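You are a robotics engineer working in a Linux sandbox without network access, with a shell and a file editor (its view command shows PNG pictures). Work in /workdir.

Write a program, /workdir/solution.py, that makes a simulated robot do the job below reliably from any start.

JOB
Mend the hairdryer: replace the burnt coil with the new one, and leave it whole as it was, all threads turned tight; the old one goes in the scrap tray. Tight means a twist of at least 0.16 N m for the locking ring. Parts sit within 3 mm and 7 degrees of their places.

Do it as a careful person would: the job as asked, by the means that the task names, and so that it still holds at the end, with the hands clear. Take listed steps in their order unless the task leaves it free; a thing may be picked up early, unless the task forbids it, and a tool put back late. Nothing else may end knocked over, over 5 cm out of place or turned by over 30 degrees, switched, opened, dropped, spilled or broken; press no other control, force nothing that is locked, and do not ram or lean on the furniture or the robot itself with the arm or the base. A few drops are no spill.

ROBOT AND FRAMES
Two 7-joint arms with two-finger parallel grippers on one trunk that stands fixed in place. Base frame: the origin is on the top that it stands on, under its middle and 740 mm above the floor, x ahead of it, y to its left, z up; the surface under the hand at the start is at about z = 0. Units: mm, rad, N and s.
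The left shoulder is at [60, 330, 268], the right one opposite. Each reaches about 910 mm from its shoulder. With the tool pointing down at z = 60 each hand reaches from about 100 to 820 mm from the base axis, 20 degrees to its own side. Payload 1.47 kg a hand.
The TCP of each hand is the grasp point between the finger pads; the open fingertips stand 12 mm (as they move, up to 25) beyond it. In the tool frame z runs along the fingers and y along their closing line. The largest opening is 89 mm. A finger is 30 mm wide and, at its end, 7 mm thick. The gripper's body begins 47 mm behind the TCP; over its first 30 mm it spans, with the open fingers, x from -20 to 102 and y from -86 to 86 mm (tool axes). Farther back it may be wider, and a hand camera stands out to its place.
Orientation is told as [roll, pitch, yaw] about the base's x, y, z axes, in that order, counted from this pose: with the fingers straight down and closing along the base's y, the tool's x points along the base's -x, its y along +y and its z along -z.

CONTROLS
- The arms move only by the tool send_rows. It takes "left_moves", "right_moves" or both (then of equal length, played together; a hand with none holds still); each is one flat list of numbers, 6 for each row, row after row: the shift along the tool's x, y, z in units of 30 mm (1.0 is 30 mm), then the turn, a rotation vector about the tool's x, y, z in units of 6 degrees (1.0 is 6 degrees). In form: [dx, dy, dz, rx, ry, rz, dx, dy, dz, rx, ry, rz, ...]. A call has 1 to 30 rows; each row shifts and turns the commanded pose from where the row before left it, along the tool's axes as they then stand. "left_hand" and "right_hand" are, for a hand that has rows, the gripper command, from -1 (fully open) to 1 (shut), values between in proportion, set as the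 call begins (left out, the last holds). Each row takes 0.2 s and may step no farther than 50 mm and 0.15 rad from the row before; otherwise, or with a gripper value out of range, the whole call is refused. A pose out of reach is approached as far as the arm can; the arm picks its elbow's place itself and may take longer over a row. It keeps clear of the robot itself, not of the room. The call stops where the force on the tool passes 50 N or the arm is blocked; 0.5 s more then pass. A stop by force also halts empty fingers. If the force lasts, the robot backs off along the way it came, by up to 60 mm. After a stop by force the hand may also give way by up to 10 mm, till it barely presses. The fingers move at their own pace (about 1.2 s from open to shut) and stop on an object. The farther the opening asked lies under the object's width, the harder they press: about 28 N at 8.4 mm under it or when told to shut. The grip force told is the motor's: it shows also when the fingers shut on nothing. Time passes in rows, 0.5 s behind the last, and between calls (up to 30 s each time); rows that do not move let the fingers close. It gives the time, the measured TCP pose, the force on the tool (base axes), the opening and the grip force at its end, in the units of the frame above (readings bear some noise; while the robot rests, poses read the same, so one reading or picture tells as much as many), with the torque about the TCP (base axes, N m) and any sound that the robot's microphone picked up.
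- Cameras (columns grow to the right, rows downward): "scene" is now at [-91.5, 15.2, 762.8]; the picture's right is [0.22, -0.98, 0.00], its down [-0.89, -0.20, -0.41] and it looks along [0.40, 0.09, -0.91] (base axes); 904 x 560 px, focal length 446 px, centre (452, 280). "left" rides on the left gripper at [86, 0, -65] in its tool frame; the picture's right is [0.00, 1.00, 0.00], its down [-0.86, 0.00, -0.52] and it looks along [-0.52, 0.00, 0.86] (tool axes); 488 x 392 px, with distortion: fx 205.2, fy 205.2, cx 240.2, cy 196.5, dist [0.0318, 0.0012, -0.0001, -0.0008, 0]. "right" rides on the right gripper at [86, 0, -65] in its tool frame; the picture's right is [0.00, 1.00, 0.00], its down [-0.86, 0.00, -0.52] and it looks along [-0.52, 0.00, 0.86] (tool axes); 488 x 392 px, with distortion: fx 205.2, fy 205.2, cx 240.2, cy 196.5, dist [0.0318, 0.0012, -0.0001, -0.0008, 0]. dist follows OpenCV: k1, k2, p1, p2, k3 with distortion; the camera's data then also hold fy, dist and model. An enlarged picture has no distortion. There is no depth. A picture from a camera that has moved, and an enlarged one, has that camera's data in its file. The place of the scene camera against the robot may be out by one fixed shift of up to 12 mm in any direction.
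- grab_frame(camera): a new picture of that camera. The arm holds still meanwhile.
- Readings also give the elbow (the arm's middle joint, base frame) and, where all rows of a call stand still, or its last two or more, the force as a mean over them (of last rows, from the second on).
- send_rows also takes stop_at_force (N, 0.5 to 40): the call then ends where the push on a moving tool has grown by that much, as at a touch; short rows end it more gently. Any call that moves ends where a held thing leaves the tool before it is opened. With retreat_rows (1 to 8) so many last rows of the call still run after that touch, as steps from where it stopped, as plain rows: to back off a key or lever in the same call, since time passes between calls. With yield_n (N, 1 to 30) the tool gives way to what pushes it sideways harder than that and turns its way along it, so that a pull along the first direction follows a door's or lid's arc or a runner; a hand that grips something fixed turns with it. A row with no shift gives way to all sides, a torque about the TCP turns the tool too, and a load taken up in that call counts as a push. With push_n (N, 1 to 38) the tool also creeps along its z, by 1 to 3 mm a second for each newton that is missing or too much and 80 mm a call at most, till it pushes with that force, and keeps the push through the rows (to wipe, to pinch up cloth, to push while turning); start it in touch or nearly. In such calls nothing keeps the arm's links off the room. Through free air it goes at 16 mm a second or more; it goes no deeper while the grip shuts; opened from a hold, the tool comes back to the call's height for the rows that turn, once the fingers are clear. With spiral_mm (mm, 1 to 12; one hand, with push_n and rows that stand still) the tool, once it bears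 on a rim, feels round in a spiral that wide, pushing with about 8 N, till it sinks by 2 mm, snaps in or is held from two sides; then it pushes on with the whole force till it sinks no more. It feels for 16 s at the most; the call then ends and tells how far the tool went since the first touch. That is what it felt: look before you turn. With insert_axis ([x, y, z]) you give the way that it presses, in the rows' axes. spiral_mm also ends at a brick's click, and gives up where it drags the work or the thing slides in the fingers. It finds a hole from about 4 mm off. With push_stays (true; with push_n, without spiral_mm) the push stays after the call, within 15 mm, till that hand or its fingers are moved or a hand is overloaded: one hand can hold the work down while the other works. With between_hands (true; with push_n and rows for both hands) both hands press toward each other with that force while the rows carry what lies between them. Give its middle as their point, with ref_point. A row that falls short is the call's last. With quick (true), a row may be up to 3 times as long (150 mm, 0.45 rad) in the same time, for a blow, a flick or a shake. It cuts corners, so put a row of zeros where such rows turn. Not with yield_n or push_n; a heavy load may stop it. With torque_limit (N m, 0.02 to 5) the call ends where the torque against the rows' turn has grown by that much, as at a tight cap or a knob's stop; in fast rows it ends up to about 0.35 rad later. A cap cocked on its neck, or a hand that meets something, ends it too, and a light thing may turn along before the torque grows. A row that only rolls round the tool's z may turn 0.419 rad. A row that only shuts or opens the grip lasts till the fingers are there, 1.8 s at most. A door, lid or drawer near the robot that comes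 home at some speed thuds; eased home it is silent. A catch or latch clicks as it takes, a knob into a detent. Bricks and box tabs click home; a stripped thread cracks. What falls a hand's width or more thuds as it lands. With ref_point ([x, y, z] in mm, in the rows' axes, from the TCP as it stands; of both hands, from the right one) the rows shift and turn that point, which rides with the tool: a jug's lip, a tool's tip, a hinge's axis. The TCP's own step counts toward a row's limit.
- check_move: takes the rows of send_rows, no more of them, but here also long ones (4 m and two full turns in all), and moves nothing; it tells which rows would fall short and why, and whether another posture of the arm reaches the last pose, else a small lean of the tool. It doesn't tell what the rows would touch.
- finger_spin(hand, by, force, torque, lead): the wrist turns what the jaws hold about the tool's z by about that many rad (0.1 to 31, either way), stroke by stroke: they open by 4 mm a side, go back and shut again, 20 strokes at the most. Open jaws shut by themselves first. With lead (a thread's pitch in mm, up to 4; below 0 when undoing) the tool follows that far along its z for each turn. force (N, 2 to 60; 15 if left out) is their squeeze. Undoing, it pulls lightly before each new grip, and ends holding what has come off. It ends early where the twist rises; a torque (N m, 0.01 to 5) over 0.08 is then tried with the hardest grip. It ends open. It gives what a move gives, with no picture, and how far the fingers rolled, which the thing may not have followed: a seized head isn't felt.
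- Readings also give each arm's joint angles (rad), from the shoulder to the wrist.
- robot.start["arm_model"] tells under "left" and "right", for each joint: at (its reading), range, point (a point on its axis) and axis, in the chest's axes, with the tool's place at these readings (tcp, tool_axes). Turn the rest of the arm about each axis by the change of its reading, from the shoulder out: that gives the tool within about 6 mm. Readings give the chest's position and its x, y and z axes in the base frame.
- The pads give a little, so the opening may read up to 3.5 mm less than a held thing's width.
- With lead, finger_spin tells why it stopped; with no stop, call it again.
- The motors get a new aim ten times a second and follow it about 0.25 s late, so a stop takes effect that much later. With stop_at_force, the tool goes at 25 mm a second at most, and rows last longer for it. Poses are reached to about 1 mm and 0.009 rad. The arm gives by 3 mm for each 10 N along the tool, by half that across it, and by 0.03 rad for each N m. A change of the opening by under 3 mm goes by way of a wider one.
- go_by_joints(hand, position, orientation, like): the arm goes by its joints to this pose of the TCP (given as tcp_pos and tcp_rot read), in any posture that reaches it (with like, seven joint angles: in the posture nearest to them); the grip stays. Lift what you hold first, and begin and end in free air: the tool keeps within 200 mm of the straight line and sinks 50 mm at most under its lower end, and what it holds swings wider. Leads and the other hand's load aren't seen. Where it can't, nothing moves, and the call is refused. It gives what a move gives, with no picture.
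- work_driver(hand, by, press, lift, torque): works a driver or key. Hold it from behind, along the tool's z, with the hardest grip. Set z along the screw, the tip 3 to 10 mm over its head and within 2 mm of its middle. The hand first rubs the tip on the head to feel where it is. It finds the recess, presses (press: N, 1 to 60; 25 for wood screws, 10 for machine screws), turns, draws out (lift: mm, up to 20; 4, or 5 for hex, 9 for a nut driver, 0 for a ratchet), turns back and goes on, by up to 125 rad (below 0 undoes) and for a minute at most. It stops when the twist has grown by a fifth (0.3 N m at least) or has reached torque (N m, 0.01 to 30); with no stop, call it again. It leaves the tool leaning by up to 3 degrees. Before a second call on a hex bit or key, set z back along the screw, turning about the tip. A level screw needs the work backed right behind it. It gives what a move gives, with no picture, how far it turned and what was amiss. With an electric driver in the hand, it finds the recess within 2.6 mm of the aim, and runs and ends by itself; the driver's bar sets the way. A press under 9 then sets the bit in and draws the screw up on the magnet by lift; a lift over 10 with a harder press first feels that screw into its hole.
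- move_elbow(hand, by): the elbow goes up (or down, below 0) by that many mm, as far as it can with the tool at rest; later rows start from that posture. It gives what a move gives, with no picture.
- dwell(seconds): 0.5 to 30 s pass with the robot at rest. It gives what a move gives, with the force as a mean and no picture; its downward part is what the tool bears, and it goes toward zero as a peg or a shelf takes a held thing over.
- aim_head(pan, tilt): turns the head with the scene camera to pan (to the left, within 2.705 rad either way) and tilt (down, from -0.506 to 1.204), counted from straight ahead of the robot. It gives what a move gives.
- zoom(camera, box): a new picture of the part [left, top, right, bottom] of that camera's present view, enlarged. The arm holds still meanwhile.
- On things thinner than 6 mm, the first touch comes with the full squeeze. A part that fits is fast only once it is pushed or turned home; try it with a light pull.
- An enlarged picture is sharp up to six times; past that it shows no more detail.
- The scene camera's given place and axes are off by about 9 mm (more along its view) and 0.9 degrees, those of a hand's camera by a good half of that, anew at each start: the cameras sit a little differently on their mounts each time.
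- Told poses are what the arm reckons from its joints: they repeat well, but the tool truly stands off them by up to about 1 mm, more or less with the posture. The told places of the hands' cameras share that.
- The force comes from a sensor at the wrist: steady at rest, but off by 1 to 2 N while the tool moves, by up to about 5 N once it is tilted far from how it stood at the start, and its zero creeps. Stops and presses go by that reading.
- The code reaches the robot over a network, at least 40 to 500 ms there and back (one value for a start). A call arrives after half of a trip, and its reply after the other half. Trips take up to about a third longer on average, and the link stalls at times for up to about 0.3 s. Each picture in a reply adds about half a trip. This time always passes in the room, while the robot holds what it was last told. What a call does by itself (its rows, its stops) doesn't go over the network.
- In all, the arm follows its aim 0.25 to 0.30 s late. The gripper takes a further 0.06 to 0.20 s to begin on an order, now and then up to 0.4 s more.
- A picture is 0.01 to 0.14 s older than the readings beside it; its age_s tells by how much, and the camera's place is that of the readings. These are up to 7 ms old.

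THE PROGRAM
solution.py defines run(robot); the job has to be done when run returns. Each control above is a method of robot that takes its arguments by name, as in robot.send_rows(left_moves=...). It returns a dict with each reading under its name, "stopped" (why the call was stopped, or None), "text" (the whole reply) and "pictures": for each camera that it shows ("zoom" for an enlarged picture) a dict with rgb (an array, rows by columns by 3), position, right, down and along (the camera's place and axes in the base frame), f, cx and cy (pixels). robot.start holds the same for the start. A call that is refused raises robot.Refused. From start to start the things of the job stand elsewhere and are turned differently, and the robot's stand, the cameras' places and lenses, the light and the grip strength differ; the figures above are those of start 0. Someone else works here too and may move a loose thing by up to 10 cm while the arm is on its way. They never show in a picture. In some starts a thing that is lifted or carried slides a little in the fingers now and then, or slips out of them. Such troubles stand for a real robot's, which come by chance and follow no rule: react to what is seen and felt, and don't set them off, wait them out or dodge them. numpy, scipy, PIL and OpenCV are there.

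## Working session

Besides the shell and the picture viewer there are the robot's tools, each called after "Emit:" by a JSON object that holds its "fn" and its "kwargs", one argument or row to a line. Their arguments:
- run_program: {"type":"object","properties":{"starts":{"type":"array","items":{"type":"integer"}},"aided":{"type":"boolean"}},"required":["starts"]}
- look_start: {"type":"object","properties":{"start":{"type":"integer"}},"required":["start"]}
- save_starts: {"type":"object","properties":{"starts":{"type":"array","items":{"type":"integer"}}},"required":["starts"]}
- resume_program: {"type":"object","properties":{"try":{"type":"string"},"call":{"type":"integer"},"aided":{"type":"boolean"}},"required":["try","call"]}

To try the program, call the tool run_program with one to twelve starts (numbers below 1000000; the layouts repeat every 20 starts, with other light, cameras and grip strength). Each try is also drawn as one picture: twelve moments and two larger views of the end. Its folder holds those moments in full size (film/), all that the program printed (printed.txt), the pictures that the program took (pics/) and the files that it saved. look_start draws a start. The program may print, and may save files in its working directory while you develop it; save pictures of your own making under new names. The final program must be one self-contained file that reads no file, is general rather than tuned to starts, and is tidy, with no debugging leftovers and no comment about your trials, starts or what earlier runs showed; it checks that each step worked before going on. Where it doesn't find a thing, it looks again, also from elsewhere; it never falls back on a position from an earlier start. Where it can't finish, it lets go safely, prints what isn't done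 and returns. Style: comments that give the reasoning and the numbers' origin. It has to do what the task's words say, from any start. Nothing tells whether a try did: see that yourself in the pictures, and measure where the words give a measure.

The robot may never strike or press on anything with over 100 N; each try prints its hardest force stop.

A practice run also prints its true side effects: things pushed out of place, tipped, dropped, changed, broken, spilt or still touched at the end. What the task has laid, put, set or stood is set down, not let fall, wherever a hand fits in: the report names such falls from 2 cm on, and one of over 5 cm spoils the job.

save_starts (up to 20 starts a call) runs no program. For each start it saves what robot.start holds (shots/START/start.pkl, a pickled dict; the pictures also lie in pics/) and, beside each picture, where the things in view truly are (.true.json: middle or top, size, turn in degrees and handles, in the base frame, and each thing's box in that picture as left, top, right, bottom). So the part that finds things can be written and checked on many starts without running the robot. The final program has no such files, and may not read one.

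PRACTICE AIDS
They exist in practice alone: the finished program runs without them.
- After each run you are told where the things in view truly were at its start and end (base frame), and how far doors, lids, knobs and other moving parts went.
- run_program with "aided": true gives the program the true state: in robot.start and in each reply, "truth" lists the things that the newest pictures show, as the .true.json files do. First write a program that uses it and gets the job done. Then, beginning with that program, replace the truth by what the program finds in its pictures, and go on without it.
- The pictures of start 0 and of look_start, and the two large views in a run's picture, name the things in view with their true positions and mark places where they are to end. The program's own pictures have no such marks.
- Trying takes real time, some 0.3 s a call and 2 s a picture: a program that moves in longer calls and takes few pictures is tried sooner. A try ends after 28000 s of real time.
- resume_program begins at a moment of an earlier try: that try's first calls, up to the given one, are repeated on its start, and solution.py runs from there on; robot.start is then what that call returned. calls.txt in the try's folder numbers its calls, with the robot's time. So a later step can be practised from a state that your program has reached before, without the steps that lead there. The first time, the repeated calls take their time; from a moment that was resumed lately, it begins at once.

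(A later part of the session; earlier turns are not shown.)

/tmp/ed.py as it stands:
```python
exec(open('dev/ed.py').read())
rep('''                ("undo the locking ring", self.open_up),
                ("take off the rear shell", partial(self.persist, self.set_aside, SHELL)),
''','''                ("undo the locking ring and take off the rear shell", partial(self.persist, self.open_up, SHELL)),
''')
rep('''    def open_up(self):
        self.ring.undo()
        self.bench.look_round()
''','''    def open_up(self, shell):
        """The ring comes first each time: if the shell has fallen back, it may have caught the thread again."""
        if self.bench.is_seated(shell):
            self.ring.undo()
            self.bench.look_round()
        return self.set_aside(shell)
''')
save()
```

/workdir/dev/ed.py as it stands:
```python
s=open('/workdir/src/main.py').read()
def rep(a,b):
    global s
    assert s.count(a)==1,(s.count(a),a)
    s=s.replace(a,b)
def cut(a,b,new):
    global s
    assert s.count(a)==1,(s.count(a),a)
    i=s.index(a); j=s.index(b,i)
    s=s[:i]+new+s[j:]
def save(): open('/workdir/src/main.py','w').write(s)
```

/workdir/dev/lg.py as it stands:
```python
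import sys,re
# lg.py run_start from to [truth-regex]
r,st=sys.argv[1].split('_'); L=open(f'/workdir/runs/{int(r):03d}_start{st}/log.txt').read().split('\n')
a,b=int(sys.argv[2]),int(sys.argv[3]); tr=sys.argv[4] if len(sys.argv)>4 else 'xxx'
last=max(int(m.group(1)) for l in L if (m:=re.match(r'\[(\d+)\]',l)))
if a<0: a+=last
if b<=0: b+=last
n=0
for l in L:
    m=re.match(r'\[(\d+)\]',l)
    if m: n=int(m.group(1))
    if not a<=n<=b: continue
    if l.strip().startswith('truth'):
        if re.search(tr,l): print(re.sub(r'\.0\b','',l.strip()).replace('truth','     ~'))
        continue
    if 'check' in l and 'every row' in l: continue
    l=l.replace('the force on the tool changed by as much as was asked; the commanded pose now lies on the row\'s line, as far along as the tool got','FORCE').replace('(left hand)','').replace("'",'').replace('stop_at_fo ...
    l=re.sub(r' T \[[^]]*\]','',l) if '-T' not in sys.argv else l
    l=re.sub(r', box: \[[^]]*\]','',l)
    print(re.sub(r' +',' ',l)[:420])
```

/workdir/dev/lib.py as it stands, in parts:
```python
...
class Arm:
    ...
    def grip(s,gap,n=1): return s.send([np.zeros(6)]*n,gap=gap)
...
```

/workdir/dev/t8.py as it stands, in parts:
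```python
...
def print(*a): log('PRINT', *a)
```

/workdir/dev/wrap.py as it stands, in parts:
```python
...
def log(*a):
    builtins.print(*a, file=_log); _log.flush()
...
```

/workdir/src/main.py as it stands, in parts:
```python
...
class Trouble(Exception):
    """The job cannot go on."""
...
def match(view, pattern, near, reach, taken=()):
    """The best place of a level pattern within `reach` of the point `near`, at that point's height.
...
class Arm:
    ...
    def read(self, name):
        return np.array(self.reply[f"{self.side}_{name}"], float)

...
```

Emit:
{"fn": "run_program", "kwargs": {
  "starts": [247,251,252,253,254,255,257,260],
  "aided": true
}}

```text
start 247: the program ran to its end; ended at 1221 s after 1028 calls; force stops 0; side effects: none; picture: runs/066_start247/film.png
truly, at the start (base frame, mm): coil middle [263.0, 186.0, 27.0], turned -51.0 degrees; rear shell middle [385.0, 209.0, 114.0], turned -135.0 degrees; locking ring middle [385.0, 209.0, 74.0], turned -135.0 degrees; scrap top [166.0, -110.0, 4.0], turned -135.0 degrees; leaflet middle [476.0, -91.0, 133.0], turned -132.0 degrees; jam pot middle [421.0, 513.0, 18.0], turned -149.0 degrees
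truly, at the end (base frame, mm): heat shield middle [385.0, 208.0, 77.0], turned -35.0 degrees; fan motor middle [384.0, 208.0, 123.0], turned 35.0 degrees; fan wheel middle [385.0, 208.0, 138.0], turned -110.0 degrees; rear shell middle [434.0, 318.0, 39.0], turned -135.0 degrees; locking ring middle [435.0, 318.0, 9.0], turned -130.0 degrees; burnt coil middle [167.0, -111.0, 31.0], turned -135.0 degrees; scrap top [166.0, -110.0, 4.0], turned -135.0 degrees; leaflet middle [476.0, -91.0, 133.0], turned -132.0 degrees; jam pot middle [421.0, 513.0, 18.0], turned -149.0 degrees; scrap tray middle [166.0, -110.0, 15.0], turned -135.0 degrees

start 251: the program ran to its end; ended at 1111 s after 864 calls; force stops 0; side effects: none; picture: runs/066_start251/film.png
truly, at the start (base frame, mm): coil middle [356.0, 107.0, 27.0], turned -141.0 degrees; rear shell middle [350.0, 244.0, 114.0], turned -135.0 degrees; locking ring middle [350.0, 244.0, 74.0], turned -135.0 degrees; scrap top [218.0, 7.0, 4.0], turned 152.0 degrees; scrap tray middle [218.0, 7.0, 15.0], turned 152.0 degrees; jam pot middle [385.0, 548.0, 18.0], turned -149.0 degrees; leaflet middle [599.0, 62.0, 133.0], turned -130.0 degrees
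truly, at the end (base frame, mm): coil middle [350.0, 244.0, 72.0], turned -98.0 degrees; heat shield middle [350.0, 243.0, 77.0], turned -72.0 degrees; fan motor middle [471.0, 211.0, 13.0], turned 26.0 degrees; fan wheel middle [587.0, 229.0, 18.0], turned 10.0 degrees; rear shell middle [403.0, 352.0, 39.0], turned -135.0 degrees; locking ring middle [402.0, 352.0, 9.0], turned -132.0 degrees; burnt coil middle [218.0, 6.0, 31.0], turned 165.0 degrees; scrap top [218.0, 7.0, 4.0], turned 152.0 degrees; leaflet middle [599.0, 62.0, 133.0], turned -130.0 degrees; scrap tray middle [218.0, 7.0, 15.0], turned 152.0 degrees; jam pot middle [385.0, 548.0, 18.0], turned -149.0 degrees
, in persist
    raise Trouble(f"the {whole.name} cannot be brought to its place")
<run_path>.Trouble: the motor stack cannot be brought to its place

start 252: the program ran to its end; ended at 559 s after 397 calls; force stops 0; side effects: none; picture: runs/066_start252/film.png
truly, at the start (base frame, mm): coil middle [85.0, 58.0, 27.0], turned 129.0 degrees; rear shell middle [315.0, 209.0, 114.0], turned -135.0 degrees; locking ring middle [315.0, 209.0, 74.0], turned -135.0 degrees; scrap top [95.0, -110.0, 4.0], turned -135.0 degrees; leaflet middle [523.0, -37.0, 133.0], turned -148.0 degrees; jam pot middle [350.0, 513.0, 18.0], turned -149.0 degrees
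truly, at the end (base frame, mm): heat shield middle [315.0, 208.0, 77.0], turned -137.0 degrees; fan motor middle [314.0, 209.0, 123.0], turned -129.0 degrees; fan wheel middle [315.0, 208.0, 138.0], turned -130.0 degrees; rear shell middle [366.0, 317.0, 39.0], turned -128.0 degrees; locking ring middle [366.0, 316.0, 9.0], turned -21.0 degrees; burnt coil middle [95.0, -110.0, 31.0], turned -135.0 degrees; scrap top [95.0, -110.0, 4.0], turned -135.0 degrees; leaflet middle [523.0, -37.0, 133.0], turned -148.0 degrees; jam pot middle [350.0, 513.0, 18.0], turned -149.0 degrees; scrap tray middle [95.0, -110.0, 15.0], turned -135.0 degrees

start 253: the program ran to its end; ended at 513 s after 398 calls; force stops 0; side effects: none; picture: runs/066_start253/film.png
truly, at the start (base frame, mm): coil middle [152.0, 260.0, 27.0], turned -101.0 degrees; rear shell middle [279.0, 173.0, 114.0], turned -135.0 degrees; locking ring middle [279.0, 173.0, 74.0], turned -135.0 degrees; scrap top [60.0, -145.0, 4.0], turned -135.0 degrees; jam pot middle [315.0, 477.0, 18.0], turned -149.0 degrees; leaflet middle [541.0, 58.0, 133.0], turned -131.0 degrees
truly, at the end (base frame, mm): heat shield middle [279.0, 173.0, 77.0], turned -145.0 degrees; fan motor middle [279.0, 173.0, 123.0], turned -144.0 degrees; fan wheel middle [279.0, 172.0, 138.0], turned -164.0 degrees; rear shell middle [330.0, 281.0, 39.0], turned -135.0 degrees; locking ring middle [330.0, 281.0, 9.0], turned -90.0 degrees; burnt coil middle [61.0, -147.0, 31.0], turned -135.0 degrees; scrap top [60.0, -145.0, 4.0], turned -135.0 degrees; leaflet middle [541.0, 58.0, 133.0], turned -131.0 degrees; jam pot middle [315.0, 477.0, 18.0], turned -149.0 degrees; scrap tray middle [60.0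, -145.0, 15.0], turned -135.0 degrees

start 254: the program ran to its end; ended at 584 s after 378 calls; force stops 0; side effects: none; picture: runs/066_start254/film.png
truly, at the start (base frame, mm): coil middle [97.0, 65.0, 27.0], turned -53.0 degrees; rear shell middle [279.0, 173.0, 114.0], turned -135.0 degrees; locking ring middle [279.0, 173.0, 74.0], turned -135.0 degrees; scrap top [60.0, -145.0, 4.0], turned -135.0 degrees; leaflet middle [466.0, 20.0, 133.0], turned -141.0 degrees; jam pot middle [315.0, 477.0, 18.0], turned -149.0 degrees
truly, at the end (base frame, mm): heat shield middle [279.0, 174.0, 77.0], turned -141.0 degrees; fan motor middle [279.0, 174.0, 123.0], turned -144.0 degrees; fan wheel middle [280.0, 174.0, 138.0], turned -118.0 degrees; rear shell middle [331.0, 281.0, 39.0], turned -135.0 degrees; locking ring middle [331.0, 281.0, 9.0], turned -97.0 degrees; burnt coil middle [62.0, -145.0, 31.0], turned -135.0 degrees; scrap top [60.0, -145.0, 4.0], turned -135.0 degrees; leaflet middle [466.0, 20.0, 133.0], turned -141.0 degrees; jam pot middle [315.0, 477.0, 18.0], turned -149.0 degrees; scrap tray middle [60.0, -145.0, 15.0], turned -135.0 degrees

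start 255: the program ran to its end; ended at 558 s after 455 calls; force stops 0; side effects: none; picture: runs/066_start255/film.png
truly, at the start (base frame, mm): coil middle [212.0, 197.0, 27.0], turned 174.0 degrees; rear shell middle [279.0, 102.0, 114.0], turned -135.0 degrees; locking ring middle [279.0, 102.0, 74.0], turned -135.0 degrees; scrap top [101.0, -111.0, 4.0], turned 135.0 degrees; leaflet middle [512.0, -43.0, 133.0], turned -118.0 degrees; jam pot middle [315.0, 407.0, 18.0], turned -149.0 degrees; scrap tray middle [101.0, -111.0, 15.0], turned 135.0 degrees
truly, at the end (base frame, mm): heat shield middle [280.0, 102.0, 77.0], turned 167.0 degrees; fan motor middle [280.0, 102.0, 123.0], turned -129.0 degrees; fan wheel middle [281.0, 102.0, 138.0], turned -125.0 degrees; rear shell middle [346.0, 202.0, 39.0], turned -134.0 degrees; locking ring middle [346.0, 202.0, 9.0], turned -92.0 degrees; burnt coil middle [101.0, -111.0, 31.0], turned 165.0 degrees; scrap top [101.0, -111.0, 4.0], turned 135.0 degrees; leaflet middle [512.0, -43.0, 133.0], turned -118.0 degrees; scrap tray middle [101.0, -111.0, 15.0], turned 135.0 degrees; jam pot middle [315.0, 407.0, 18.0], turned -149.0 degrees

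start 257: the program ran to its end; ended at 560 s after 484 calls; force stops 0; side effects: none; picture: runs/066_start257/film.png
truly, at the start (base frame, mm): coil middle [26.0, 135.0, 27.0], turned 143.0 degrees; rear shell middle [279.0, 173.0, 114.0], turned -135.0 degrees; locking ring middle [279.0, 173.0, 74.0], turned -135.0 degrees; scrap top [60.0, -145.0, 4.0], turned -135.0 degrees; leaflet middle [538.0, 17.0, 133.0], turned -136.0 degrees; jam pot middle [315.0, 477.0, 18.0], turned -149.0 degrees
truly, at the end (base frame, mm): coil middle [280.0, 172.0, 72.0], turned 163.0 degrees; heat shield middle [280.0, 173.0, 77.0], turned -144.0 degrees; fan motor middle [422.0, 69.0, 19.0], turned -133.0 degrees; fan wheel middle [432.0, 59.0, 19.0], turned -134.0 degrees; rear shell middle [331.0, 282.0, 39.0], turned -135.0 degrees; locking ring middle [331.0, 282.0, 9.0], turned -132.0 degrees; burnt coil middle [62.0, -147.0, 31.0], turned -136.0 degrees; scrap top [60.0, -145.0, 4.0], turned -135.0 degrees; leaflet middle [538.0, 17.0, 133.0], turned -136.0 degrees; jam pot middle [315.0, 477.0, 18.0], turned -149.0 degrees
   raise Trouble(f"the {part.name} lies where the hand cannot take it")
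<run_path>.Trouble: the motor with the fan lies where the hand cannot take it

start 260: the program ran to its end; ended at 1120 s after 924 calls; force stops 0; side effects: none; picture: runs/066_start260/film.png
truly, at the start (base frame, mm): coil middle [162.0, 265.0, 27.0], turned -152.0 degrees; rear shell middle [315.0, 279.0, 114.0], turned -135.0 degrees; locking ring middle [315.0, 279.0, 74.0], turned -135.0 degrees; scrap top [150.0, 32.0, 4.0], turned 53.0 degrees; leaflet middle [438.0, -40.0, 133.0], turned -127.0 degrees; jam pot middle [350.0, 583.0, 18.0], turned -149.0 degrees; scrap tray middle [150.0, 32.0, 15.0], turned 53.0 degrees
truly, at the end (base frame, mm): heat shield middle [314.0, 278.0, 77.0], turned -18.0 degrees; fan motor middle [314.0, 278.0, 123.0], turned 107.0 degrees; fan wheel middle [314.0, 278.0, 138.0], turned -74.0 degrees; rear shell middle [347.0, 395.0, 39.0], turned -135.0 degrees; locking ring middle [347.0, 395.0, 9.0], turned -130.0 degrees; burnt coil middle [151.0, 31.0, 31.0], turned -135.0 degrees; scrap top [150.0, 32.0, 4.0], turned 53.0 degrees; scrap tray middle [150.0, 32.0, 15.0], turned 53.0 degrees; leaflet middle [438.0, -40.0, 133.0], turned -127.0 degrees; jam pot middle [350.0, 583.0, 18.0], turned -149.0 degrees
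```

```bash
cd /workdir && for s in 247 251 252 253 254 255 257 260; do echo == $s; grep "^TEST\|^PRINT" runs/066_start$s/log.txt | grep -v "TEST   gap\|TEST   found" | cut -c1-130 | head -48; done
```

```text
== 247
TEST 0 fit 167.2490873716986
TEST drop motor stack at [364. 250. 185.] wide 3
PRINT Once more: the motor stack slipped from the fingers.
TEST   fell shield[368, 287, 21]t90  motor[234, 309, 13]t112  wheel[133, 378, 18]t91
TEST   -> 456 s shield[385, 208, 77]t0  motor[385, 208, 123]t0  wheel[384, 209, 138]t0
TEST 1 set_aside 153.60847766486958
TEST drop motor stack at [445. 212. 175.] wide 3
PRINT Once more: the motor stack slipped from the fingers.
TEST   fell shield[474, 203, 20]t90  motor[611, 162, 19]t94  wheel[625, 167, 18]t90
TEST   -> 172 s shield[474, 203, 20]t90  motor[611, 162, 19]t94  wheel[625, 167, 18]t90
TEST 2 fit None
PRINT Once more: the motor with the fan met something on its way down.
TEST   fell shield[385, 208, 77]t180  motor[315, 306, 23]t0  wheel[315, 307, 38]t0
TEST   -> 301 s shield[385, 208, 77]t180  motor[384, 208, 123]t0  wheel[385, 208, 138]t0
== 251
TEST 0 fit 208.0839313465091
TEST drop motor stack at [367. 239. 195.] wide 3
PRINT Once more: the motor stack slipped from the fingers.
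TEST   fell shield[418, 252, 33]t155  motor[476, 227, 13]t112  wheel[587, 229, 18]t90
PRINT Once more: the heat shield met something on its way down.
TEST   fell shield[266, 400, 28]t180  motor[476, 227, 13]t112  wheel[587, 229, 18]t90
TEST   -> 816 s shield[350, 243, 77]t180  motor[471, 211, 13]t112  wheel[587, 229, 18]t90
== 252
TEST 0 fit 81.26459713626255
TEST drop motor stack at [390. 187. 118.] wide 3
PRINT Once more: the motor stack slipped from the fingers.
TEST   fell shield[390, 179, 28]t0  motor[390, 179, 74]t0  wheel[315, 207, 149]t4
TEST   -> 109 s shield[315, 208, 77]t0  motor[316, 207, 123]t0  wheel[316, 207, 138]t0
TEST 1 set_aside 210.82656001379584
TEST drop motor stack at [391. 186. 118.] wide 3
PRINT Once more: the motor stack slipped from the fingers.
TEST   fell shield[390, 186, 28]t2  motor[389, 184, 75]t2  wheel[389, 184, 90]t5
PRINT Once more: a piece fell from the fingers.
TEST   fell shield[390, 187, 28]t0  motor[390, 187, 74]t0  wheel[391, 187, 89]t0
TEST   -> 43 s shield[391, 186, 28]t0  motor[391, 187, 74]t0  wheel[391, 187, 89]t0
TEST 2 fit 66.22776550332964
TEST drop motor stack at [390. 188. 125.] wide 3
PRINT Once more: the motor stack slipped from the fingers.
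TEST   fell shield[394, 179, 28]t0  motor[393, 179, 74]t0  wheel[394, 179, 89]t0
TEST   -> 67 s shield[315, 208, 77]t0  motor[314, 209, 123]t0  wheel[315, 208, 138]t0
== 253
TEST 0 fit 105.70643275630034
TEST drop motor stack at [389. 210.  95.] wide 3
PRINT Once more: the motor stack slipped from the fingers.
TEST   fell shield[368, 200, 28]t0  motor[368, 200, 74]t0  wheel[280, 173, 171]t0
TEST   -> 94 s shield[280, 172, 77]t0  motor[280, 173, 123]t0  wheel[280, 172, 138]t0
TEST 1 set_aside 305.5926077697277
TEST drop motor stack at [430. 238.  95.] wide 3
PRINT Once more: the motor stack slipped from the fingers.
TEST   fell shield[444, 248, 28]t0  motor[445, 248, 74]t0  wheel[446, 248, 88]t0
TEST   -> 55 s shield[444, 248, 28]t0  motor[444, 248, 74]t0  wheel[254, -43, 8]t0
TEST 2 fit None
TEST   -> 48 s shield[279, 173, 77]t0  motor[279, 173, 123]t0  wheel[279, 172, 138]t0
== 254
TEST 0 fit 67.9683133850661
TEST drop motor stack at [417. 229.  95.] wide 3
PRINT Once more: the motor stack slipped from the fingers.
TEST   fell shield[368, 200, 28]t0  motor[368, 200, 74]t0  wheel[280, 173, 171]t0
TEST   -> 109 s shield[280, 173, 77]t0  motor[281, 173, 123]t0  wheel[282, 173, 138]t0
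TEST 1 set_aside 58.152765475661184
TEST drop motor stack at [282. 174. 164.] wide 3
PRINT Once more: the motor stack slipped from the fingers.
TEST   fell shield[279, 174, 77]t0  motor[280, 175, 123]t0  wheel[280, 175, 148]t1
TEST   -> 78 s shield[417, 370, 28]t0  motor[417, 370, 74]t0  wheel[441, 250, 8]t0
TEST 2 fit None
TEST   -> 56 s shield[279, 174, 77]t0  motor[279, 174, 123]t0  wheel[280, 174, 138]t0
== 255
TEST 0 fit 41.31142842334829
TEST drop motor stack at [295. -56.  95.] wide 3
PRINT Once more: the motor stack slipped from the fingers.
TEST   fell shield[293, -58, 21]t90  motor[295, 3, 23]t0  wheel[279, 102, 175]t6
TEST   -> 165 s shield[280, 102, 77]t180  motor[280, 102, 123]t0  wheel[281, 102, 138]t0
TEST 1 set_aside 258.95679377890906
TEST drop motor stack at [297. -23.  95.] wide 3
PRINT Once more: the motor stack slipped from the fingers.
TEST   fell shield[294, -42, 32]t163  motor[298, -55, 76]t17  wheel[300, -59, 91]t16
TEST   -> 54 s shield[284, -39, 28]t180  motor[284, -39, 74]t0  wheel[444, 271, 8]t0
TEST 2 fit None
TEST   -> 50 s shield[280, 102, 77]t180  motor[280, 102, 123]t0  wheel[281, 102, 138]t0
== 257
TEST 0 fit 154.19414851518835
TEST drop motor stack at [337. 155. 175.] wide 3
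PRINT Once more: the motor stack slipped from the fingers.
TEST   fell shield[362, 130, 21]t90  motor[422, 69, 19]t94  wheel[432, 59, 19]t93
PRINT Once more: the heat shield slipped from the fingers.
TEST   fell shield[446, 224, 21]t90  motor[422, 69, 19]t94  wheel[432, 59, 19]t93
TEST   -> 266 s shield[280, 173, 77]t0  motor[422, 69, 19]t94  wheel[432, 59, 19]t93
== 260
TEST 0 fit 166.8500698694752
TEST drop motor stack at [365. 273. 185.] wide 3
PRINT Once more: the motor stack slipped from the fingers.
TEST   fell shield[521, 298, 21]t90  motor[326, 111, 13]t112  wheel[219, -98, 8]t0
PRINT Once more: the motor is no longer where it was.
TEST   fell shield[315, 279, 77]t180  motor[491, 301, 23]t0  wheel[219, -98, 8]t0
PRINT Once more: the motor does not stand as it was put.
TEST   fell shield[314, 278, 77]t180  motor[314, 277, 123]t0  wheel[219, -98, 8]t0
TEST   -> 380 s shield[315, 278, 77]t180  motor[315, 277, 123]t0  wheel[315, 277, 138]t0
TEST 1 set_aside 190.51320323729666
TEST drop motor stack at [387. 292. 142.] wide 3
PRINT Once more: the motor stack slipped from the fingers.
TEST   fell shield[417, 281, 21]t90  motor[565, 311, 19]t94  wheel[574, 299, 18]t90
TEST   -> 117 s shield[417, 281, 21]t90  motor[565, 311, 19]t94  wheel[574, 299, 18]t90
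TEST 2 fit None
PRINT Once more: the heat shield slipped from the fingers.
TEST   fell shield[363, 230, 20]t90  motor[565, 311, 19]t94  wheel[574, 299, 18]t90
TEST   -> 312 s shield[314, 278, 77]t0  motor[314, 278, 123]t0  wheel[314, 278, 138]t0
```

```bash
cd /workdir && python3 dev/lg.py 066_251 -95 -1 'fan motor' | grep -v "dwell" | sed -E 's/ F \[[^]]*\]//' | cut -c1-220 | tail -75
```

```text
[785] fit/put/send_rows n=4 t=1027.3 [465.1 210.7 75.8] [ 0.2 0. 178.5] gap 64.8 0.0 
[787] hover/go/send_rows n=6 t=1029.4 [466.6 210.6 169.5] [ 0.2 -0.1 163.9] gap 64.8 0.1 
[788] zoom find/look_for/zoom {left}
     ~ fan motor [472, 211, 13] [41, 41, 46] yaw 26 tilt 112 [-18, 44]
 match DISC 0.54 [472.9 208.4 30. ] 0
[789] zoom find/look_for_toppled/zoom {left}
     ~ fan motor [472, 211, 13] [41, 41, 46] yaw 26 tilt 112 [-18, 44]
 match MOTOR_SIDE 0.89 [454.6 209.71 19.5 ] 180
[791] hover/go/send_rows n=2 t=1032.1 [454.7 209.6 170. ] [ 0.2 -0.1 163.4] gap 64.8 0.1 
[792] fit/find/look_for_toppled n=0 {seconds: 2} t=1034.8 [454.9 209.6 170.1] [ 0.2 -0.1 163.4] gap 64.8 0.1 
[793] zoom find/look_for_toppled/zoom {left}
     ~ fan motor [472, 211, 13] [41, 41, 46] yaw 26 tilt 112 [-18, 44]
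 match MOTOR_SIDE 0.88 [454.66 209.66 19.5 ] 180
[794] zoom look_for_toppled/look_for/zoom {left}
     ~ fan motor [472, 211, 13] [41, 41, 46] yaw 26 tilt 112 [-18, 44]
 match DISC 0.52 [472.6 207.96 30. ] 0
[796] approach/go/send_rows n=6 t=1038.2 [465.4 210.1 100.2] [ -0.1 -0.4 179.8] gap 64.8 0.1 
[798] line_up_toppled/set_gap/send_rows n=1 {g: -0.28} t=1039.7 [465.3 210.1 100.3] [ -0.1 -0.3 179.8] gap 56.9 0.1 
[799] fit/take/send_rows n=1 t=1040.6 [465.9 209.8 92.2] [ -0.1 -0.3 179.8] gap 56.9 0.2 
[800] fit/take/send_rows n=13 {saf: 5} t=1044.0 [465.9 209.3 29.5] [ -0.2 0.2 179.8] gap 56.9 0.1 
[801] take/set_gap/send_rows n=1 {g: 0.33} t=1045.5 [465.8 209.3 29.6] [ -0.2 0.2 -179.7] gap 40.0 25.2 
[802] fit/take/send_rows n=5 {saf: 12} t=1047.2 [465.4 209.8 53.9] [ -0.2 0.2 -179.7] gap 40.0 25.4 
[804] approach/go/send_rows n=3 t=1048.8 [465.6 211.1 57.2] [ 0.2 0. 178.6] gap 40.0 24.9 
[806] put/lower/send_rows n=11 {saf: 4} t=1052.0 [466.4 210.7 29.8] [ 0.2 0. 178.6] gap 40.0 25.0 STOP stopped in row 11 : FORCE 
[807] put/set_gap/send_rows n=1 {g: -0.46} t=1053.3 [466.4 210.7 29.8] [ 0.2 0. 178.6] gap 64.8 0.0 
[808] fit/put/send_rows n=4 t=1054.9 [464.8 210.8 76.2] [ -0.3 0.1 178.6] gap 64.8 0.1 
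[810] hover/go/send_rows n=6 t=1057.0 [465.6 211.4 170. ] [ 0.1 0.1 163.7] gap 64.8 0.0 
[811] zoom find/look_for/zoom {left}
     ~ fan motor [472, 211, 13] [41, 41, 46] yaw 26 tilt 112 [-18, 44]
 match DISC 0.55 [473.8 208.66 30. ] 0
[812] zoom find/look_for_toppled/zoom {left}
     ~ fan motor [472, 211, 13] [41, 41, 46] yaw 26 tilt 112 [-18, 44]
 match MOTOR_SIDE 0.87 [455.46 210.93 19.5 ] 177
[814] hover/go/send_rows n=2 t=1059.6 [455.5 211. 169.9] [ 0. 0.1 163.3] gap 64.8 0.2 
[815] fit/find/look_for_toppled n=0 {seconds: 2} t=1062.2 [455.4 211. 169.8] [ 0.1 0.1 163.3] gap 64.8 0.2 
[816] zoom find/look_for_toppled/zoom {left}
     ~ fan motor [472, 211, 13] [41, 41, 46] yaw 26 tilt 112 [-18, 44]
 match MOTOR_SIDE 0.89 [455.49 210.63 19.5 ] 177
[817] zoom look_for_toppled/look_for/zoom {left}
     ~ fan motor [472, 211, 13] [41, 41, 46] yaw 26 tilt 112 [-18, 44]
 match DISC 0.51 [473.5 208.32 30. ] 0
[819] approach/go/send_rows n=5 t=1065.5 [466. 210.2 100. ] [ 0.1 -0.1 177.1] gap 64.8 0.0 
[821] line_up_toppled/set_gap/send_rows n=1 {g: -0.28} t=1066.7 [466.1 210.6 100.4] [ 0.1 0. 177.1] gap 56.9 0.0 
[822] fit/take/send_rows n=1 t=1067.7 [466.5 210.3 91.5] [ 0.1 -0.1 177.1] gap 56.9 0.0 
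[823] fit/take/send_rows n=13 {saf: 5} t=1071.0 [466.4 210.2 29.3] [ 0.1 0. 177.1] gap 56.9 0.1 
[824] take/set_gap/send_rows n=1 {g: 0.33} t=1072.5 [466.5 209.9 30.5] [ -0.4 -0.1 177.1] gap 40.0 25.4 
[825] fit/take/send_rows n=5 {saf: 12} t=1074.3 [466.6 210. 54.2] [ -0.4 -0.2 177.1] gap 40.0 25.6 
[827] approach/go/send_rows n=3 t=1075.8 [465.6 211.2 57.7] [ 0.1 0.2 178.4] gap 40.0 25.6 
[829] put/lower/send_rows n=11 {saf: 4} t=1079.0 [465.3 210.9 30.7] [ 0.1 0.2 178.4] gap 40.0 25.0 STOP stopped in row 11 : FORCE 
[830] put/set_gap/send_rows n=1 {g: -0.46} t=1080.3 [465.3 210.9 30.6] [ 0.1 0.2 178.4] gap 64.8 0.0 
[831] fit/put/send_rows n=4 t=1082.0 [465.6 210.4 75.9] [ -0.3 -0.3 178.9] gap 64.8 0.1 
[833] hover/go/send_rows n=6 t=1084.0 [466.1 210.6 170. ] [ 0. 0. 163.6] gap 64.8 0.0 
[834] zoom find/look_for/zoom {left}
     ~ fan motor [471, 211, 13] [41, 41, 46] yaw 27 tilt 112 [-18, 44]
 match DISC 0.57 [472.7 208.84 30. ] 0
[835] zoom find/look_for_toppled/zoom {left}
     ~ fan motor [471, 211, 13] [41, 41, 46] yaw 27 tilt 112 [-18, 44]
 match MOTOR_SIDE 0.88 [454.3 210.4 19.5] 180
[837] hover/go/send_rows n=2 t=1086.9 [454.4 210.8 169.6] [ 0. 0. 163.2] gap 64.8 0.0 
[838] fit/find/look_for_toppled n=0 {seconds: 2} t=1089.5 [454.6 210.8 169.6] [ 0. 0. 163.2] gap 64.8 0.0 
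[839] zoom find/look_for_toppled/zoom {left}
     ~ fan motor [471, 211, 13] [41, 41, 46] yaw 27 tilt 112 [-18, 44]
 match MOTOR_SIDE 0.89 [454.7 210.21 19.5 ] 180
[840] zoom look_for_toppled/look_for/zoom {left}
     ~ fan motor [471, 211, 13] [41, 41, 46] yaw 27 tilt 112 [-18, 44]
 match DISC 0.53 [472.66 208.54 30. ] 0
[842] approach/go/send_rows n=6 t=1093.2 [466. 209.8 99.5] [ 0. -0.1 -180. ] gap 64.8 0.0 
[844] line_up_toppled/set_gap/send_rows n=1 {g: -0.28} t=1094.5 [466. 209.8 99.8] [ 0. 0. 180.] gap 56.9 0.1 
[845] fit/take/send_rows n=1 t=1095.4 [465.6 210.5 92. ] [ 0. -0.1 180. ] gap 56.9 0.0 
[846] fit/take/send_rows n=13 {saf: 5} t=1098.8 [466. 210.5 29.6] [ 0. 0. 180.] gap 56.9 0.0 
[847] take/set_gap/send_rows n=1 {g: 0.33} t=1100.3 [466. 210.4 29.8] [ 0. 0. 180.] gap 40.0 24.8 
[848] fit/take/send_rows n=5 {saf: 12} t=1102.1 [465.4 210.1 53.8] [ 0. 0. 180.] gap 40.0 24.9 
[850] approach/go/send_rows n=3 t=1103.7 [466.4 211. 57.3] [ 0.1 0.2 179. ] gap 40.0 25.2 
[852] put/lower/send_rows n=11 {saf: 4} t=1106.9 [465.4 210.7 29.9] [ -0.4 0.1 178.4] gap 40.0 25.4 STOP stopped in row 11 : FORCE 
[853] put/set_gap/send_rows n=1 {g: -0.46} t=1108.4 [465.4 210.7 29.8] [ -0.4 0.1 178.4] gap 64.8 0.0 
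```

```bash
cd /workdir && cat > /tmp/p.py <<'EOF'
exec(open('dev/ed.py').read())
rep('''            raise Trouble(f"the {part.name} lies where the hand cannot take it")
''','''            raise Trouble(f"the {part.name} lies where the hand cannot take it")
        bench.failed_grips.append(grip[0])  # should it be found lying just so again, this grip has not helped
''')
save()
EOF
python3 /tmp/p.py && awk 'length>115{print FILENAME": "FNR": "length}' src/main.py; cat dev/t1.py | head -70
```

```text
# ---- test: topple the new coil on purpose, then let the program stand it up
def _test(robot):
    job = Job(robot); bench, arm = job.bench, job.arm
    bench.survey()
    rng = np.random.default_rng(int(robot.start['pictures']['scene']['rgb'].sum()) % 9973)
    def state():
        T = {t['name']: t for c in ('scene', 'left') for t in robot._r.grab_frame(camera=c).get('truth', [])}
        return [(T[k]['centre'], T[k]['tilt']) for k in ('coil',) if k in T]
    for k in range(3):
        def grab(part):
            bench.find([part], [bench.feet[part]])
            if part in bench.toppled: return job.carry(part, [])
            job.take(part, *job.line_up(part)); return True
        job.persist(grab, NEW_COIL)
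        for _ in range(200):
            spot = np.r_[bench.axis + rng.uniform(90, 260) * heading(rng.uniform(0, 360)), 0]
            pose = np.r_[spot[:2], 85, bearing(spot[:2] - SHOULDER) + 180 + rng.uniform(-150, 150), -52]
            if apart(spot, SHOULDER) > 180 and bench.is_vacant(spot, NEW_COIL, 70) and bench.table.is_bare(spot, 40) and room([pose], hand_balls(57), bench.obstacles()) > 15 and bench.go(pose): break
        arm.move(at_height(pose, 50), step=3, stop_at_force=4)
        arm.set_gap(60); arm.move(np.r_[pose[:2], 120, pose[3], 0]); t = arm.reply['clock']
        log('TEST dropped at', pose.round(), state())
        def attempt(part):
            bench.find([part], [bench.feet[part]])
            if part not in bench.toppled: return True
            log('TEST   lies', bench.feet[part].round(), bench.facing[part], state())
            job.carry(part, []); log('TEST   hold', bench.hold)
        job.recover(NEW_COIL)
        job.persist(attempt, NEW_COIL)
        log('TEST stands', bench.feet[NEW_COIL].round(), state(), round(arm.reply['clock'] - t), 's')
def print(*a): log('PRINT', *a)
def run(robot):
    try: _test(Spy(robot))
    except Exception as e:
        log(traceback.format_exc()); log('TEST FAILED', e)
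```

```bash
cd /workdir && python3 - <<'EOF'
import ast,re,collections
src=open('src/main.py').read(); t=ast.parse(src)
words=collections.Counter()
for n in ast.walk(t):
    if isinstance(n,ast.Name) and isinstance(n.ctx,ast.Load): words[n.id]+=1
    if isinstance(n,ast.Attribute) and isinstance(n.ctx,ast.Load): words[n.attr]+=1
defs=set()
for n in ast.walk(t):
    if isinstance(n,(ast.FunctionDef,ast.ClassDef)): defs.add(n.name)
    if isinstance(n,ast.Name) and isinstance(n.ctx,ast.Store): defs.add(n.id)
    if isinstance(n,ast.Attribute) and isinstance(n.ctx,ast.Store): defs.add(n.attr)
    if isinstance(n,ast.alias): defs.add((n.asname or n.name))
print('unused',sorted(d for d in defs if not words[d]))
for f in ast.walk(t):
    if isinstance(f,ast.FunctionDef):
        used={n.id for n in ast.walk(f) if isinstance(n,ast.Name) and isinstance(n.ctx,ast.Load)}
        st={n.id for n in ast.walk(f) if isinstance(n,ast.Name) and isinstance(n.ctx,ast.Store)}|{a.arg for a in f.args.args}
        u=st-used-{'_','self'}
        if u: print(f.name,u)
print(max(map(len,src.split('\n'))), len(src.split('\n')))
EOF
grep -n -i "truth\|open(\|trial\|start [0-9]\|earlier run\|debug\|todo\|print(" src/main.py
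```

```text
unused ['_', '__init__', 'run']
114 1440
1201:        print(f"The locking ring took a twist of {twist:.2f} N m.")
1213:                print(f"Once more: {mishap}.")
1301:            self.lower_and_open()
1354:    def lower_and_open(self):
1378:                self.lower_and_open()
1390:            self.lower_and_open()
1419:                    self.lower_and_open()
1432:        print("The hairdryer is mended, and the burnt coil is in the scrap tray.")
1434:        print(f"Stopped: {trouble}.")
1435:        print("Not done: " + "; ".join(name for name, _ in steps) + ".")
1439:            print(f"The hand could not be drawn clear: {further}.")
```

```bash
cd /workdir && cp src/main.py solution.py && cp src/main.py dev/main_v67.py && md5sum solution.py
```

```text
abfc078877451dbc4dbb5fb3d572ee0e  solution.py
```

Emit:
{"fn": "run_program", "kwargs": {
  "starts": [100,101,102,103,104,105,106,107,108,109,110,111]
}}

```text
start 100: the program ran to its end; ended at 623 s after 324 calls; force stops 0; side effects: none; picture: runs/067_start100/film.png
truly, at the start (base frame, mm): coil middle [162.0, 265.0, 27.0], turned -152.0 degrees; rear shell middle [315.0, 279.0, 114.0], turned -135.0 degrees; locking ring middle [315.0, 279.0, 74.0], turned -135.0 degrees; scrap top [150.0, 32.0, 4.0], turned 53.0 degrees; leaflet middle [438.0, -40.0, 133.0], turned -127.0 degrees; jam pot middle [350.0, 583.0, 18.0], turned -149.0 degrees; scrap tray middle [150.0, 32.0, 15.0], turned 53.0 degrees
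truly, at the end (base frame, mm): heat shield middle [315.0, 279.0, 77.0], turned -135.0 degrees; fan motor middle [314.0, 279.0, 123.0], turned -135.0 degrees; fan wheel middle [315.0, 279.0, 138.0], turned -135.0 degrees; rear shell middle [315.0, 279.0, 114.0], turned -135.0 degrees; locking ring middle [315.0, 279.0, 74.0], turned -49.0 degrees; burnt coil middle [151.0, 32.0, 31.0], turned -135.0 degrees; scrap top [150.0, 32.0, 4.0], turned 53.0 degrees; jam pot middle [350.0, 583.0, 18.0], turned -149.0 degrees
The locking ring took a twist of 0.41 N m.
The hairdryer is mended, and the burnt coil is in the scrap tray.

start 101: the program ran to its end; ended at 809 s after 398 calls; force stops 0; side effects: none; picture: runs/067_start101/film.png
truly, at the start (base frame, mm): coil middle [91.0, 150.0, 27.0], turned -108.0 degrees; rear shell middle [350.0, 173.0, 114.0], turned -135.0 degrees; locking ring middle [350.0, 173.0, 74.0], turned -135.0 degrees; scrap top [235.0, -58.0, 4.0], turned -25.0 degrees; leaflet middle [562.0, -34.0, 133.0], turned -135.0 degrees; jam pot middle [385.0, 477.0, 18.0], turned -149.0 degrees; scrap tray middle [235.0, -58.0, 15.0], turned -25.0 degrees
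truly, at the end (base frame, mm): heat shield middle [351.0, 173.0, 77.0], turned -135.0 degrees; fan motor middle [351.0, 173.0, 123.0], turned -135.0 degrees; fan wheel middle [351.0, 173.0, 138.0], turned -135.0 degrees; rear shell middle [350.0, 173.0, 114.0], turned -133.0 degrees; locking ring middle [350.0, 173.0, 74.0], turned -46.0 degrees; burnt coil middle [235.0, -58.0, 31.0], turned 165.0 degrees; scrap top [235.0, -58.0, 4.0], turned -25.0 degrees; jam pot middle [385.0, 477.0, 18.0], turned -149.0 degrees
Once more: the new coil slipped from the fingers.
The locking ring took a twist of 0.44 N m.
The hairdryer is mended, and the burnt coil is in the scrap tray.

start 102: the program ran to its end; ended at 496 s after 289 calls; force stops 0; side effects: none; picture: runs/067_start102/film.png
truly, at the start (base frame, mm): coil middle [221.0, 133.0, 27.0], turned -88.0 degrees; rear shell middle [421.0, 244.0, 114.0], turned -135.0 degrees; locking ring middle [421.0, 244.0, 74.0], turned -135.0 degrees; scrap top [305.0, 16.0, 4.0], turned 150.0 degrees; leaflet middle [511.0, -63.0, 133.0], turned -132.0 degrees; scrap tray middle [305.0, 16.0, 15.0], turned 150.0 degrees; jam pot middle [456.0, 548.0, 18.0], turned -149.0 degrees
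truly, at the end (base frame, mm): heat shield middle [421.0, 244.0, 77.0], turned -134.0 degrees; fan motor middle [421.0, 244.0, 123.0], turned -135.0 degrees; fan wheel middle [421.0, 244.0, 138.0], turned -135.0 degrees; rear shell middle [421.0, 244.0, 114.0], turned -134.0 degrees; locking ring middle [421.0, 244.0, 74.0], turned -133.0 degrees; burnt coil middle [306.0, 16.0, 31.0], turned 165.0 degrees; scrap top [305.0, 16.0, 4.0], turned 150.0 degrees; jam pot middle [456.0, 548.0, 18.0], turned -149.0 degrees
The locking ring took a twist of 0.65 N m.
The hairdryer is mended, and the burnt coil is in the scrap tray.

start 103: the program ran to its end; ended at 503 s after 290 calls; force stops 0; side effects: none; picture: runs/067_start103/film.png
truly, at the start (base frame, mm): coil middle [278.0, 34.0, 27.0], turned 180.0 degrees; rear shell middle [385.0, 209.0, 114.0], turned -135.0 degrees; locking ring middle [385.0, 209.0, 74.0], turned -135.0 degrees; scrap top [166.0, -110.0, 4.0], turned -135.0 degrees; leaflet middle [588.0, -21.0, 133.0], turned -148.0 degrees; jam pot middle [421.0, 513.0, 18.0], turned -149.0 degrees; scrap tray middle [166.0, -110.0, 15.0], turned -135.0 degrees
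truly, at the end (base frame, mm): heat shield middle [387.0, 208.0, 77.0], turned -135.0 degrees; fan motor middle [386.0, 208.0, 123.0], turned -135.0 degrees; fan wheel middle [386.0, 208.0, 138.0], turned -135.0 degrees; rear shell middle [385.0, 208.0, 114.0], turned -135.0 degrees; locking ring middle [385.0, 209.0, 74.0], turned -134.0 degrees; burnt coil middle [168.0, -111.0, 31.0], turned -135.0 degrees; scrap top [166.0, -110.0, 4.0], turned -135.0 degrees; jam pot middle [421.0, 513.0, 18.0], turned -149.0 degrees
The locking ring took a twist of 0.55 N m.
The hairdryer is mended, and the burnt coil is in the scrap tray.

start 104: the program ran to its end; ended at 491 s after 291 calls; force stops 1, the hardest at 50 N; side effects: none; picture: runs/067_start104/film.png
truly, at the start (base frame, mm): coil middle [247.0, 193.0, 27.0], turned 3.0 degrees; rear shell middle [350.0, 173.0, 114.0], turned -135.0 degrees; locking ring middle [350.0, 173.0, 74.0], turned -135.0 degrees; scrap top [153.0, -96.0, 4.0], turned -144.0 degrees; leaflet middle [529.0, 16.0, 133.0], turned -150.0 degrees; jam pot middle [385.0, 477.0, 18.0], turned -149.0 degrees
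truly, at the end (base frame, mm): heat shield middle [351.0, 174.0, 77.0], turned -134.0 degrees; fan motor middle [351.0, 174.0, 123.0], turned -134.0 degrees; fan wheel middle [351.0, 174.0, 138.0], turned -134.0 degrees; rear shell middle [350.0, 174.0, 114.0], turned -136.0 degrees; locking ring middle [350.0, 173.0, 74.0], turned -46.0 degrees; burnt coil middle [154.0, -97.0, 31.0], turned -135.0 degrees; scrap top [153.0, -96.0, 4.0], turned -144.0 degrees; jam pot middle [385.0, 477.0, 18.0], turned -149.0 degrees
The locking ring took a twist of 0.46 N m.
The hairdryer is mended, and the burnt coil is in the scrap tray.

start 105: the program ran to its end; ended at 557 s after 310 calls; force stops 0; side effects: none; picture: runs/067_start105/film.png
truly, at the start (base frame, mm): coil middle [169.0, 255.0, 27.0], turned 132.0 degrees; rear shell middle [350.0, 173.0, 114.0], turned -135.0 degrees; locking ring middle [350.0, 173.0, 74.0], turned -135.0 degrees; scrap top [131.0, -145.0, 4.0], turned -135.0 degrees; leaflet middle [581.0, 79.0, 133.0], turned -142.0 degrees; jam pot middle [385.0, 477.0, 18.0], turned -149.0 degrees
truly, at the end (base frame, mm): heat shield middle [351.0, 174.0, 77.0], turned -135.0 degrees; fan motor middle [351.0, 174.0, 123.0], turned -135.0 degrees; fan wheel middle [351.0, 174.0, 138.0], turned -135.0 degrees; rear shell middle [350.0, 173.0, 114.0], turned -134.0 degrees; locking ring middle [350.0, 173.0, 74.0], turned -134.0 degrees; burnt coil middle [132.0, -146.0, 31.0], turned -133.0 degrees; scrap top [131.0, -145.0, 4.0], turned -135.0 degrees; jam pot middle [385.0, 477.0, 18.0], turned -149.0 degrees
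The locking ring took a twist of 0.51 N m.
The hairdryer is mended, and the burnt coil is in the scrap tray.

start 106: the program ran to its end; ended at 520 s after 298 calls; force stops 0; side effects: none; picture: runs/067_start106/film.png
truly, at the start (base frame, mm): coil middle [187.0, 110.0, 27.0], turned 132.0 degrees; rear shell middle [421.0, 244.0, 114.0], turned -135.0 degrees; locking ring middle [421.0, 244.0, 74.0], turned -135.0 degrees; scrap top [202.0, -74.0, 4.0], turned -135.0 degrees; leaflet middle [552.0, -12.0, 133.0], turned -137.0 degrees; jam pot middle [456.0, 548.0, 18.0], turned -149.0 degrees; scrap tray middle [202.0, -74.0, 15.0], turned -135.0 degrees
truly, at the end (base frame, mm): heat shield middle [421.0, 245.0, 77.0], turned -134.0 degrees; fan motor middle [421.0, 245.0, 123.0], turned -135.0 degrees; fan wheel middle [421.0, 245.0, 138.0], turned -135.0 degrees; rear shell middle [420.0, 244.0, 114.0], turned -134.0 degrees; locking ring middle [421.0, 244.0, 74.0], turned -52.0 degrees; burnt coil middle [203.0, -75.0, 31.0], turned -135.0 degrees; scrap top [202.0, -74.0, 4.0], turned -135.0 degrees; jam pot middle [456.0, 548.0, 18.0], turned -149.0 degrees
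The locking ring took a twist of 0.51 N m.
The hairdryer is mended, and the burnt coil is in the scrap tray.

start 107: the simulator could not run this start; take another

start 108: the program ran to its end; ended at 566 s after 290 calls; force stops 0; side effects: none; picture: runs/067_start108/film.png
truly, at the start (base frame, mm): coil middle [200.0, 126.0, 27.0], turned -122.0 degrees; rear shell middle [421.0, 244.0, 114.0], turned -135.0 degrees; locking ring middle [421.0, 244.0, 74.0], turned -135.0 degrees; scrap top [202.0, -74.0, 4.0], turned -135.0 degrees; leaflet middle [510.0, -51.0, 133.0], turned -144.0 degrees; jam pot middle [456.0, 548.0, 18.0], turned -149.0 degrees
truly, at the end (base frame, mm): heat shield middle [422.0, 243.0, 77.0], turned -135.0 degrees; fan motor middle [421.0, 244.0, 123.0], turned -135.0 degrees; fan wheel middle [421.0, 244.0, 138.0], turned -135.0 degrees; rear shell middle [421.0, 244.0, 114.0], turned -135.0 degrees; locking ring middle [421.0, 244.0, 74.0], turned -135.0 degrees; burnt coil middle [203.0, -75.0, 31.0], turned -135.0 degrees; scrap top [202.0, -74.0, 4.0], turned -135.0 degrees; jam pot middle [456.0, 548.0, 18.0], turned -149.0 degrees
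The locking ring took a twist of 0.54 N m.
The hairdryer is mended, and the burnt coil is in the scrap tray.

start 109: the program ran to its end; ended at 496 s after 298 calls; force stops 0; side effects: none; picture: runs/067_start109/film.png
truly, at the start (base frame, mm): coil middle [375.0, -10.0, 27.0], turned 11.0 degrees; rear shell middle [350.0, 173.0, 114.0], turned -135.0 degrees; locking ring middle [350.0, 173.0, 74.0], turned -135.0 degrees; scrap top [131.0, -145.0, 4.0], turned -135.0 degrees; jam pot middle [385.0, 477.0, 18.0], turned -149.0 degrees; leaflet middle [510.0, -178.0, 133.0], turned -135.0 degrees; scrap tray middle [131.0, -145.0, 15.0], turned -135.0 degrees
truly, at the end (base frame, mm): heat shield middle [351.0, 173.0, 77.0], turned -135.0 degrees; fan motor middle [351.0, 174.0, 123.0], turned -135.0 degrees; fan wheel middle [351.0, 173.0, 138.0], turned -135.0 degrees; rear shell middle [350.0, 173.0, 114.0], turned -134.0 degrees; locking ring middle [350.0, 173.0, 74.0], turned -135.0 degrees; burnt coil middle [132.0, -145.0, 31.0], turned -135.0 degrees; scrap top [131.0, -145.0, 4.0], turned -135.0 degrees; jam pot middle [385.0, 477.0, 18.0], turned -149.0 degrees
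The locking ring took a twist of 0.77 N m.
The hairdryer is mended, and the burnt coil is in the scrap tray.

start 110: the program ran to its end; ended at 585 s after 363 calls; force stops 0; side effects: none; picture: runs/067_start110/film.png
truly, at the start (base frame, mm): coil middle [183.0, 216.0, 27.0], turned 111.0 degrees; rear shell middle [279.0, 173.0, 114.0], turned -135.0 degrees; locking ring middle [279.0, 173.0, 74.0], turned -135.0 degrees; scrap top [60.0, -145.0, 4.0], turned -135.0 degrees; leaflet middle [507.0, 84.0, 133.0], turned -124.0 degrees; jam pot middle [315.0, 477.0, 18.0], turned -149.0 degrees
truly, at the end (base frame, mm): heat shield middle [281.0, 173.0, 77.0], turned -135.0 degrees; fan motor middle [281.0, 173.0, 123.0], turned -135.0 degrees; fan wheel middle [281.0, 173.0, 138.0], turned -135.0 degrees; rear shell middle [280.0, 173.0, 114.0], turned -135.0 degrees; locking ring middle [279.0, 173.0, 74.0], turned -105.0 degrees; burnt coil middle [61.0, -145.0, 31.0], turned -135.0 degrees; scrap top [60.0, -145.0, 4.0], turned -135.0 degrees; jam pot middle [315.0, 477.0, 18.0], turned -149.0 degrees; leaflet middle [507.0, 84.0, 133.0], turned -124.0 degrees
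The locking ring took a twist of 0.49 N m.
The hairdryer is mended, and the burnt coil is in the scrap tray.

start 111: the program ran to its end; ended at 563 s after 292 calls; force stops 0; side effects: none; picture: runs/067_start111/film.png
truly, at the start (base frame, mm): coil middle [356.0, 107.0, 27.0], turned -141.0 degrees; rear shell middle [350.0, 244.0, 114.0], turned -135.0 degrees; locking ring middle [350.0, 244.0, 74.0], turned -135.0 degrees; scrap top [218.0, 7.0, 4.0], turned 152.0 degrees; jam pot middle [385.0, 548.0, 18.0], turned -148.0 degrees; leaflet middle [599.0, 62.0, 133.0], turned -130.0 degrees; scrap tray middle [218.0, 7.0, 15.0], turned 152.0 degrees
truly, at the end (base frame, mm): heat shield middle [351.0, 244.0, 77.0], turned -135.0 degrees; fan motor middle [351.0, 244.0, 123.0], turned -135.0 degrees; fan wheel middle [351.0, 244.0, 138.0], turned -135.0 degrees; rear shell middle [350.0, 244.0, 114.0], turned -134.0 degrees; locking ring middle [350.0, 244.0, 74.0], turned -133.0 degrees; burnt coil middle [219.0, 6.0, 31.0], turned 165.0 degrees; scrap top [218.0, 7.0, 4.0], turned 152.0 degrees; jam pot middle [385.0, 548.0, 18.0], turned -148.0 degrees
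The locking ring took a twist of 0.43 N m.
The hairdryer is mended, and the burnt coil is in the scrap tray.
```

```bash
cd /workdir && ls runs/067_start104 runs/067_start104/film; cat runs/067_start104/printed.txt; grep -i -n "stop\|force" runs/067_start104/calls.txt | head; head -5 runs/067_start104/calls.txt
cat > dev/e17.py <<'EOF'
import re,glob,numpy as np
final={'220':-135,'1038':-135,'1052':-46,'1054':-95,'1013':-111,'1051':-49,'1018':-135,'1025':-126,'1046':-125,'1033':-99,'1031':-135,'1053':-149}
for s,fin in final.items():
    L=[l for l in open(f'/workdir/runs/064_start{s}/log.txt') if re.match(r'\[\d+\]',l) and ' F [' in l]
    yaw=lambda l: float(re.search(r't=[\d.]+ \[([^]]*)\] \[([^]]*)\]',l).group(2).split()[2])
    gap=lambda l: float(re.search(r'gap ([\d.]+) ([\d.]+)',l).group(2))
    out=inn=0
    for a,b in zip(L,L[1:]):
        if '/swing' in b and 'open_and_swing' not in b and gap(b)>5:
            d=(yaw(b)-yaw(a)+180)%360-180
            if 'turn_out' in b: out+=d
            else: inn+=d
    print(s,'undone',round(out),'done up',round(inn),'predicted final',round(-135+out+inn),'true final',fin)
EOF
python3 dev/e17.py
```

```text
runs/067_start104:
calls.txt
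film
film.png
pics
printed.txt
solution.py

runs/067_start104/film:
00_0s.png
01_25s.png
02_47s.png
03_72s.png
04_99s.png
05_128s.png
06_166s.png
07_205s.png
08_263s.png
09_334s.png
10_405s.png
11_491s.png
The locking ring took a twist of 0.46 N m.
The hairdryer is mended, and the burnt coil is in the scrap tray.
1 0.8 s send_rows
2 3.0 s send_rows
3 3.8 s send_rows
4 8.4 s send_rows
5 8.4 s check_move
220 undone 1082 done up -1092 predicted final -145 true final -135
1038 undone 1082 done up -1086 predicted final -139 true final -135
1052 undone 1170 done up -1084 predicted final -49 true final -46
1054 undone 1120 done up -1086 predicted final -101 true final -95
1013 undone 1106 done up -1091 predicted final -120 true final -111
1051 undone 1170 done up -1087 predicted final -52 true final -49
1018 undone 1082 done up -1078 predicted final -132 true final -135
1025 undone 1171 done up -1086 predicted final -50 true final -126
1046 undone 1079 done up -1081 predicted final -137 true final -125
1033 undone 1120 done up -1088 predicted final -103 true final -99
1031 undone 1080 done up -1090 predicted final -146 true final -135
1053 undone 1103 done up -1132 predicted final -163 true final -149
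```

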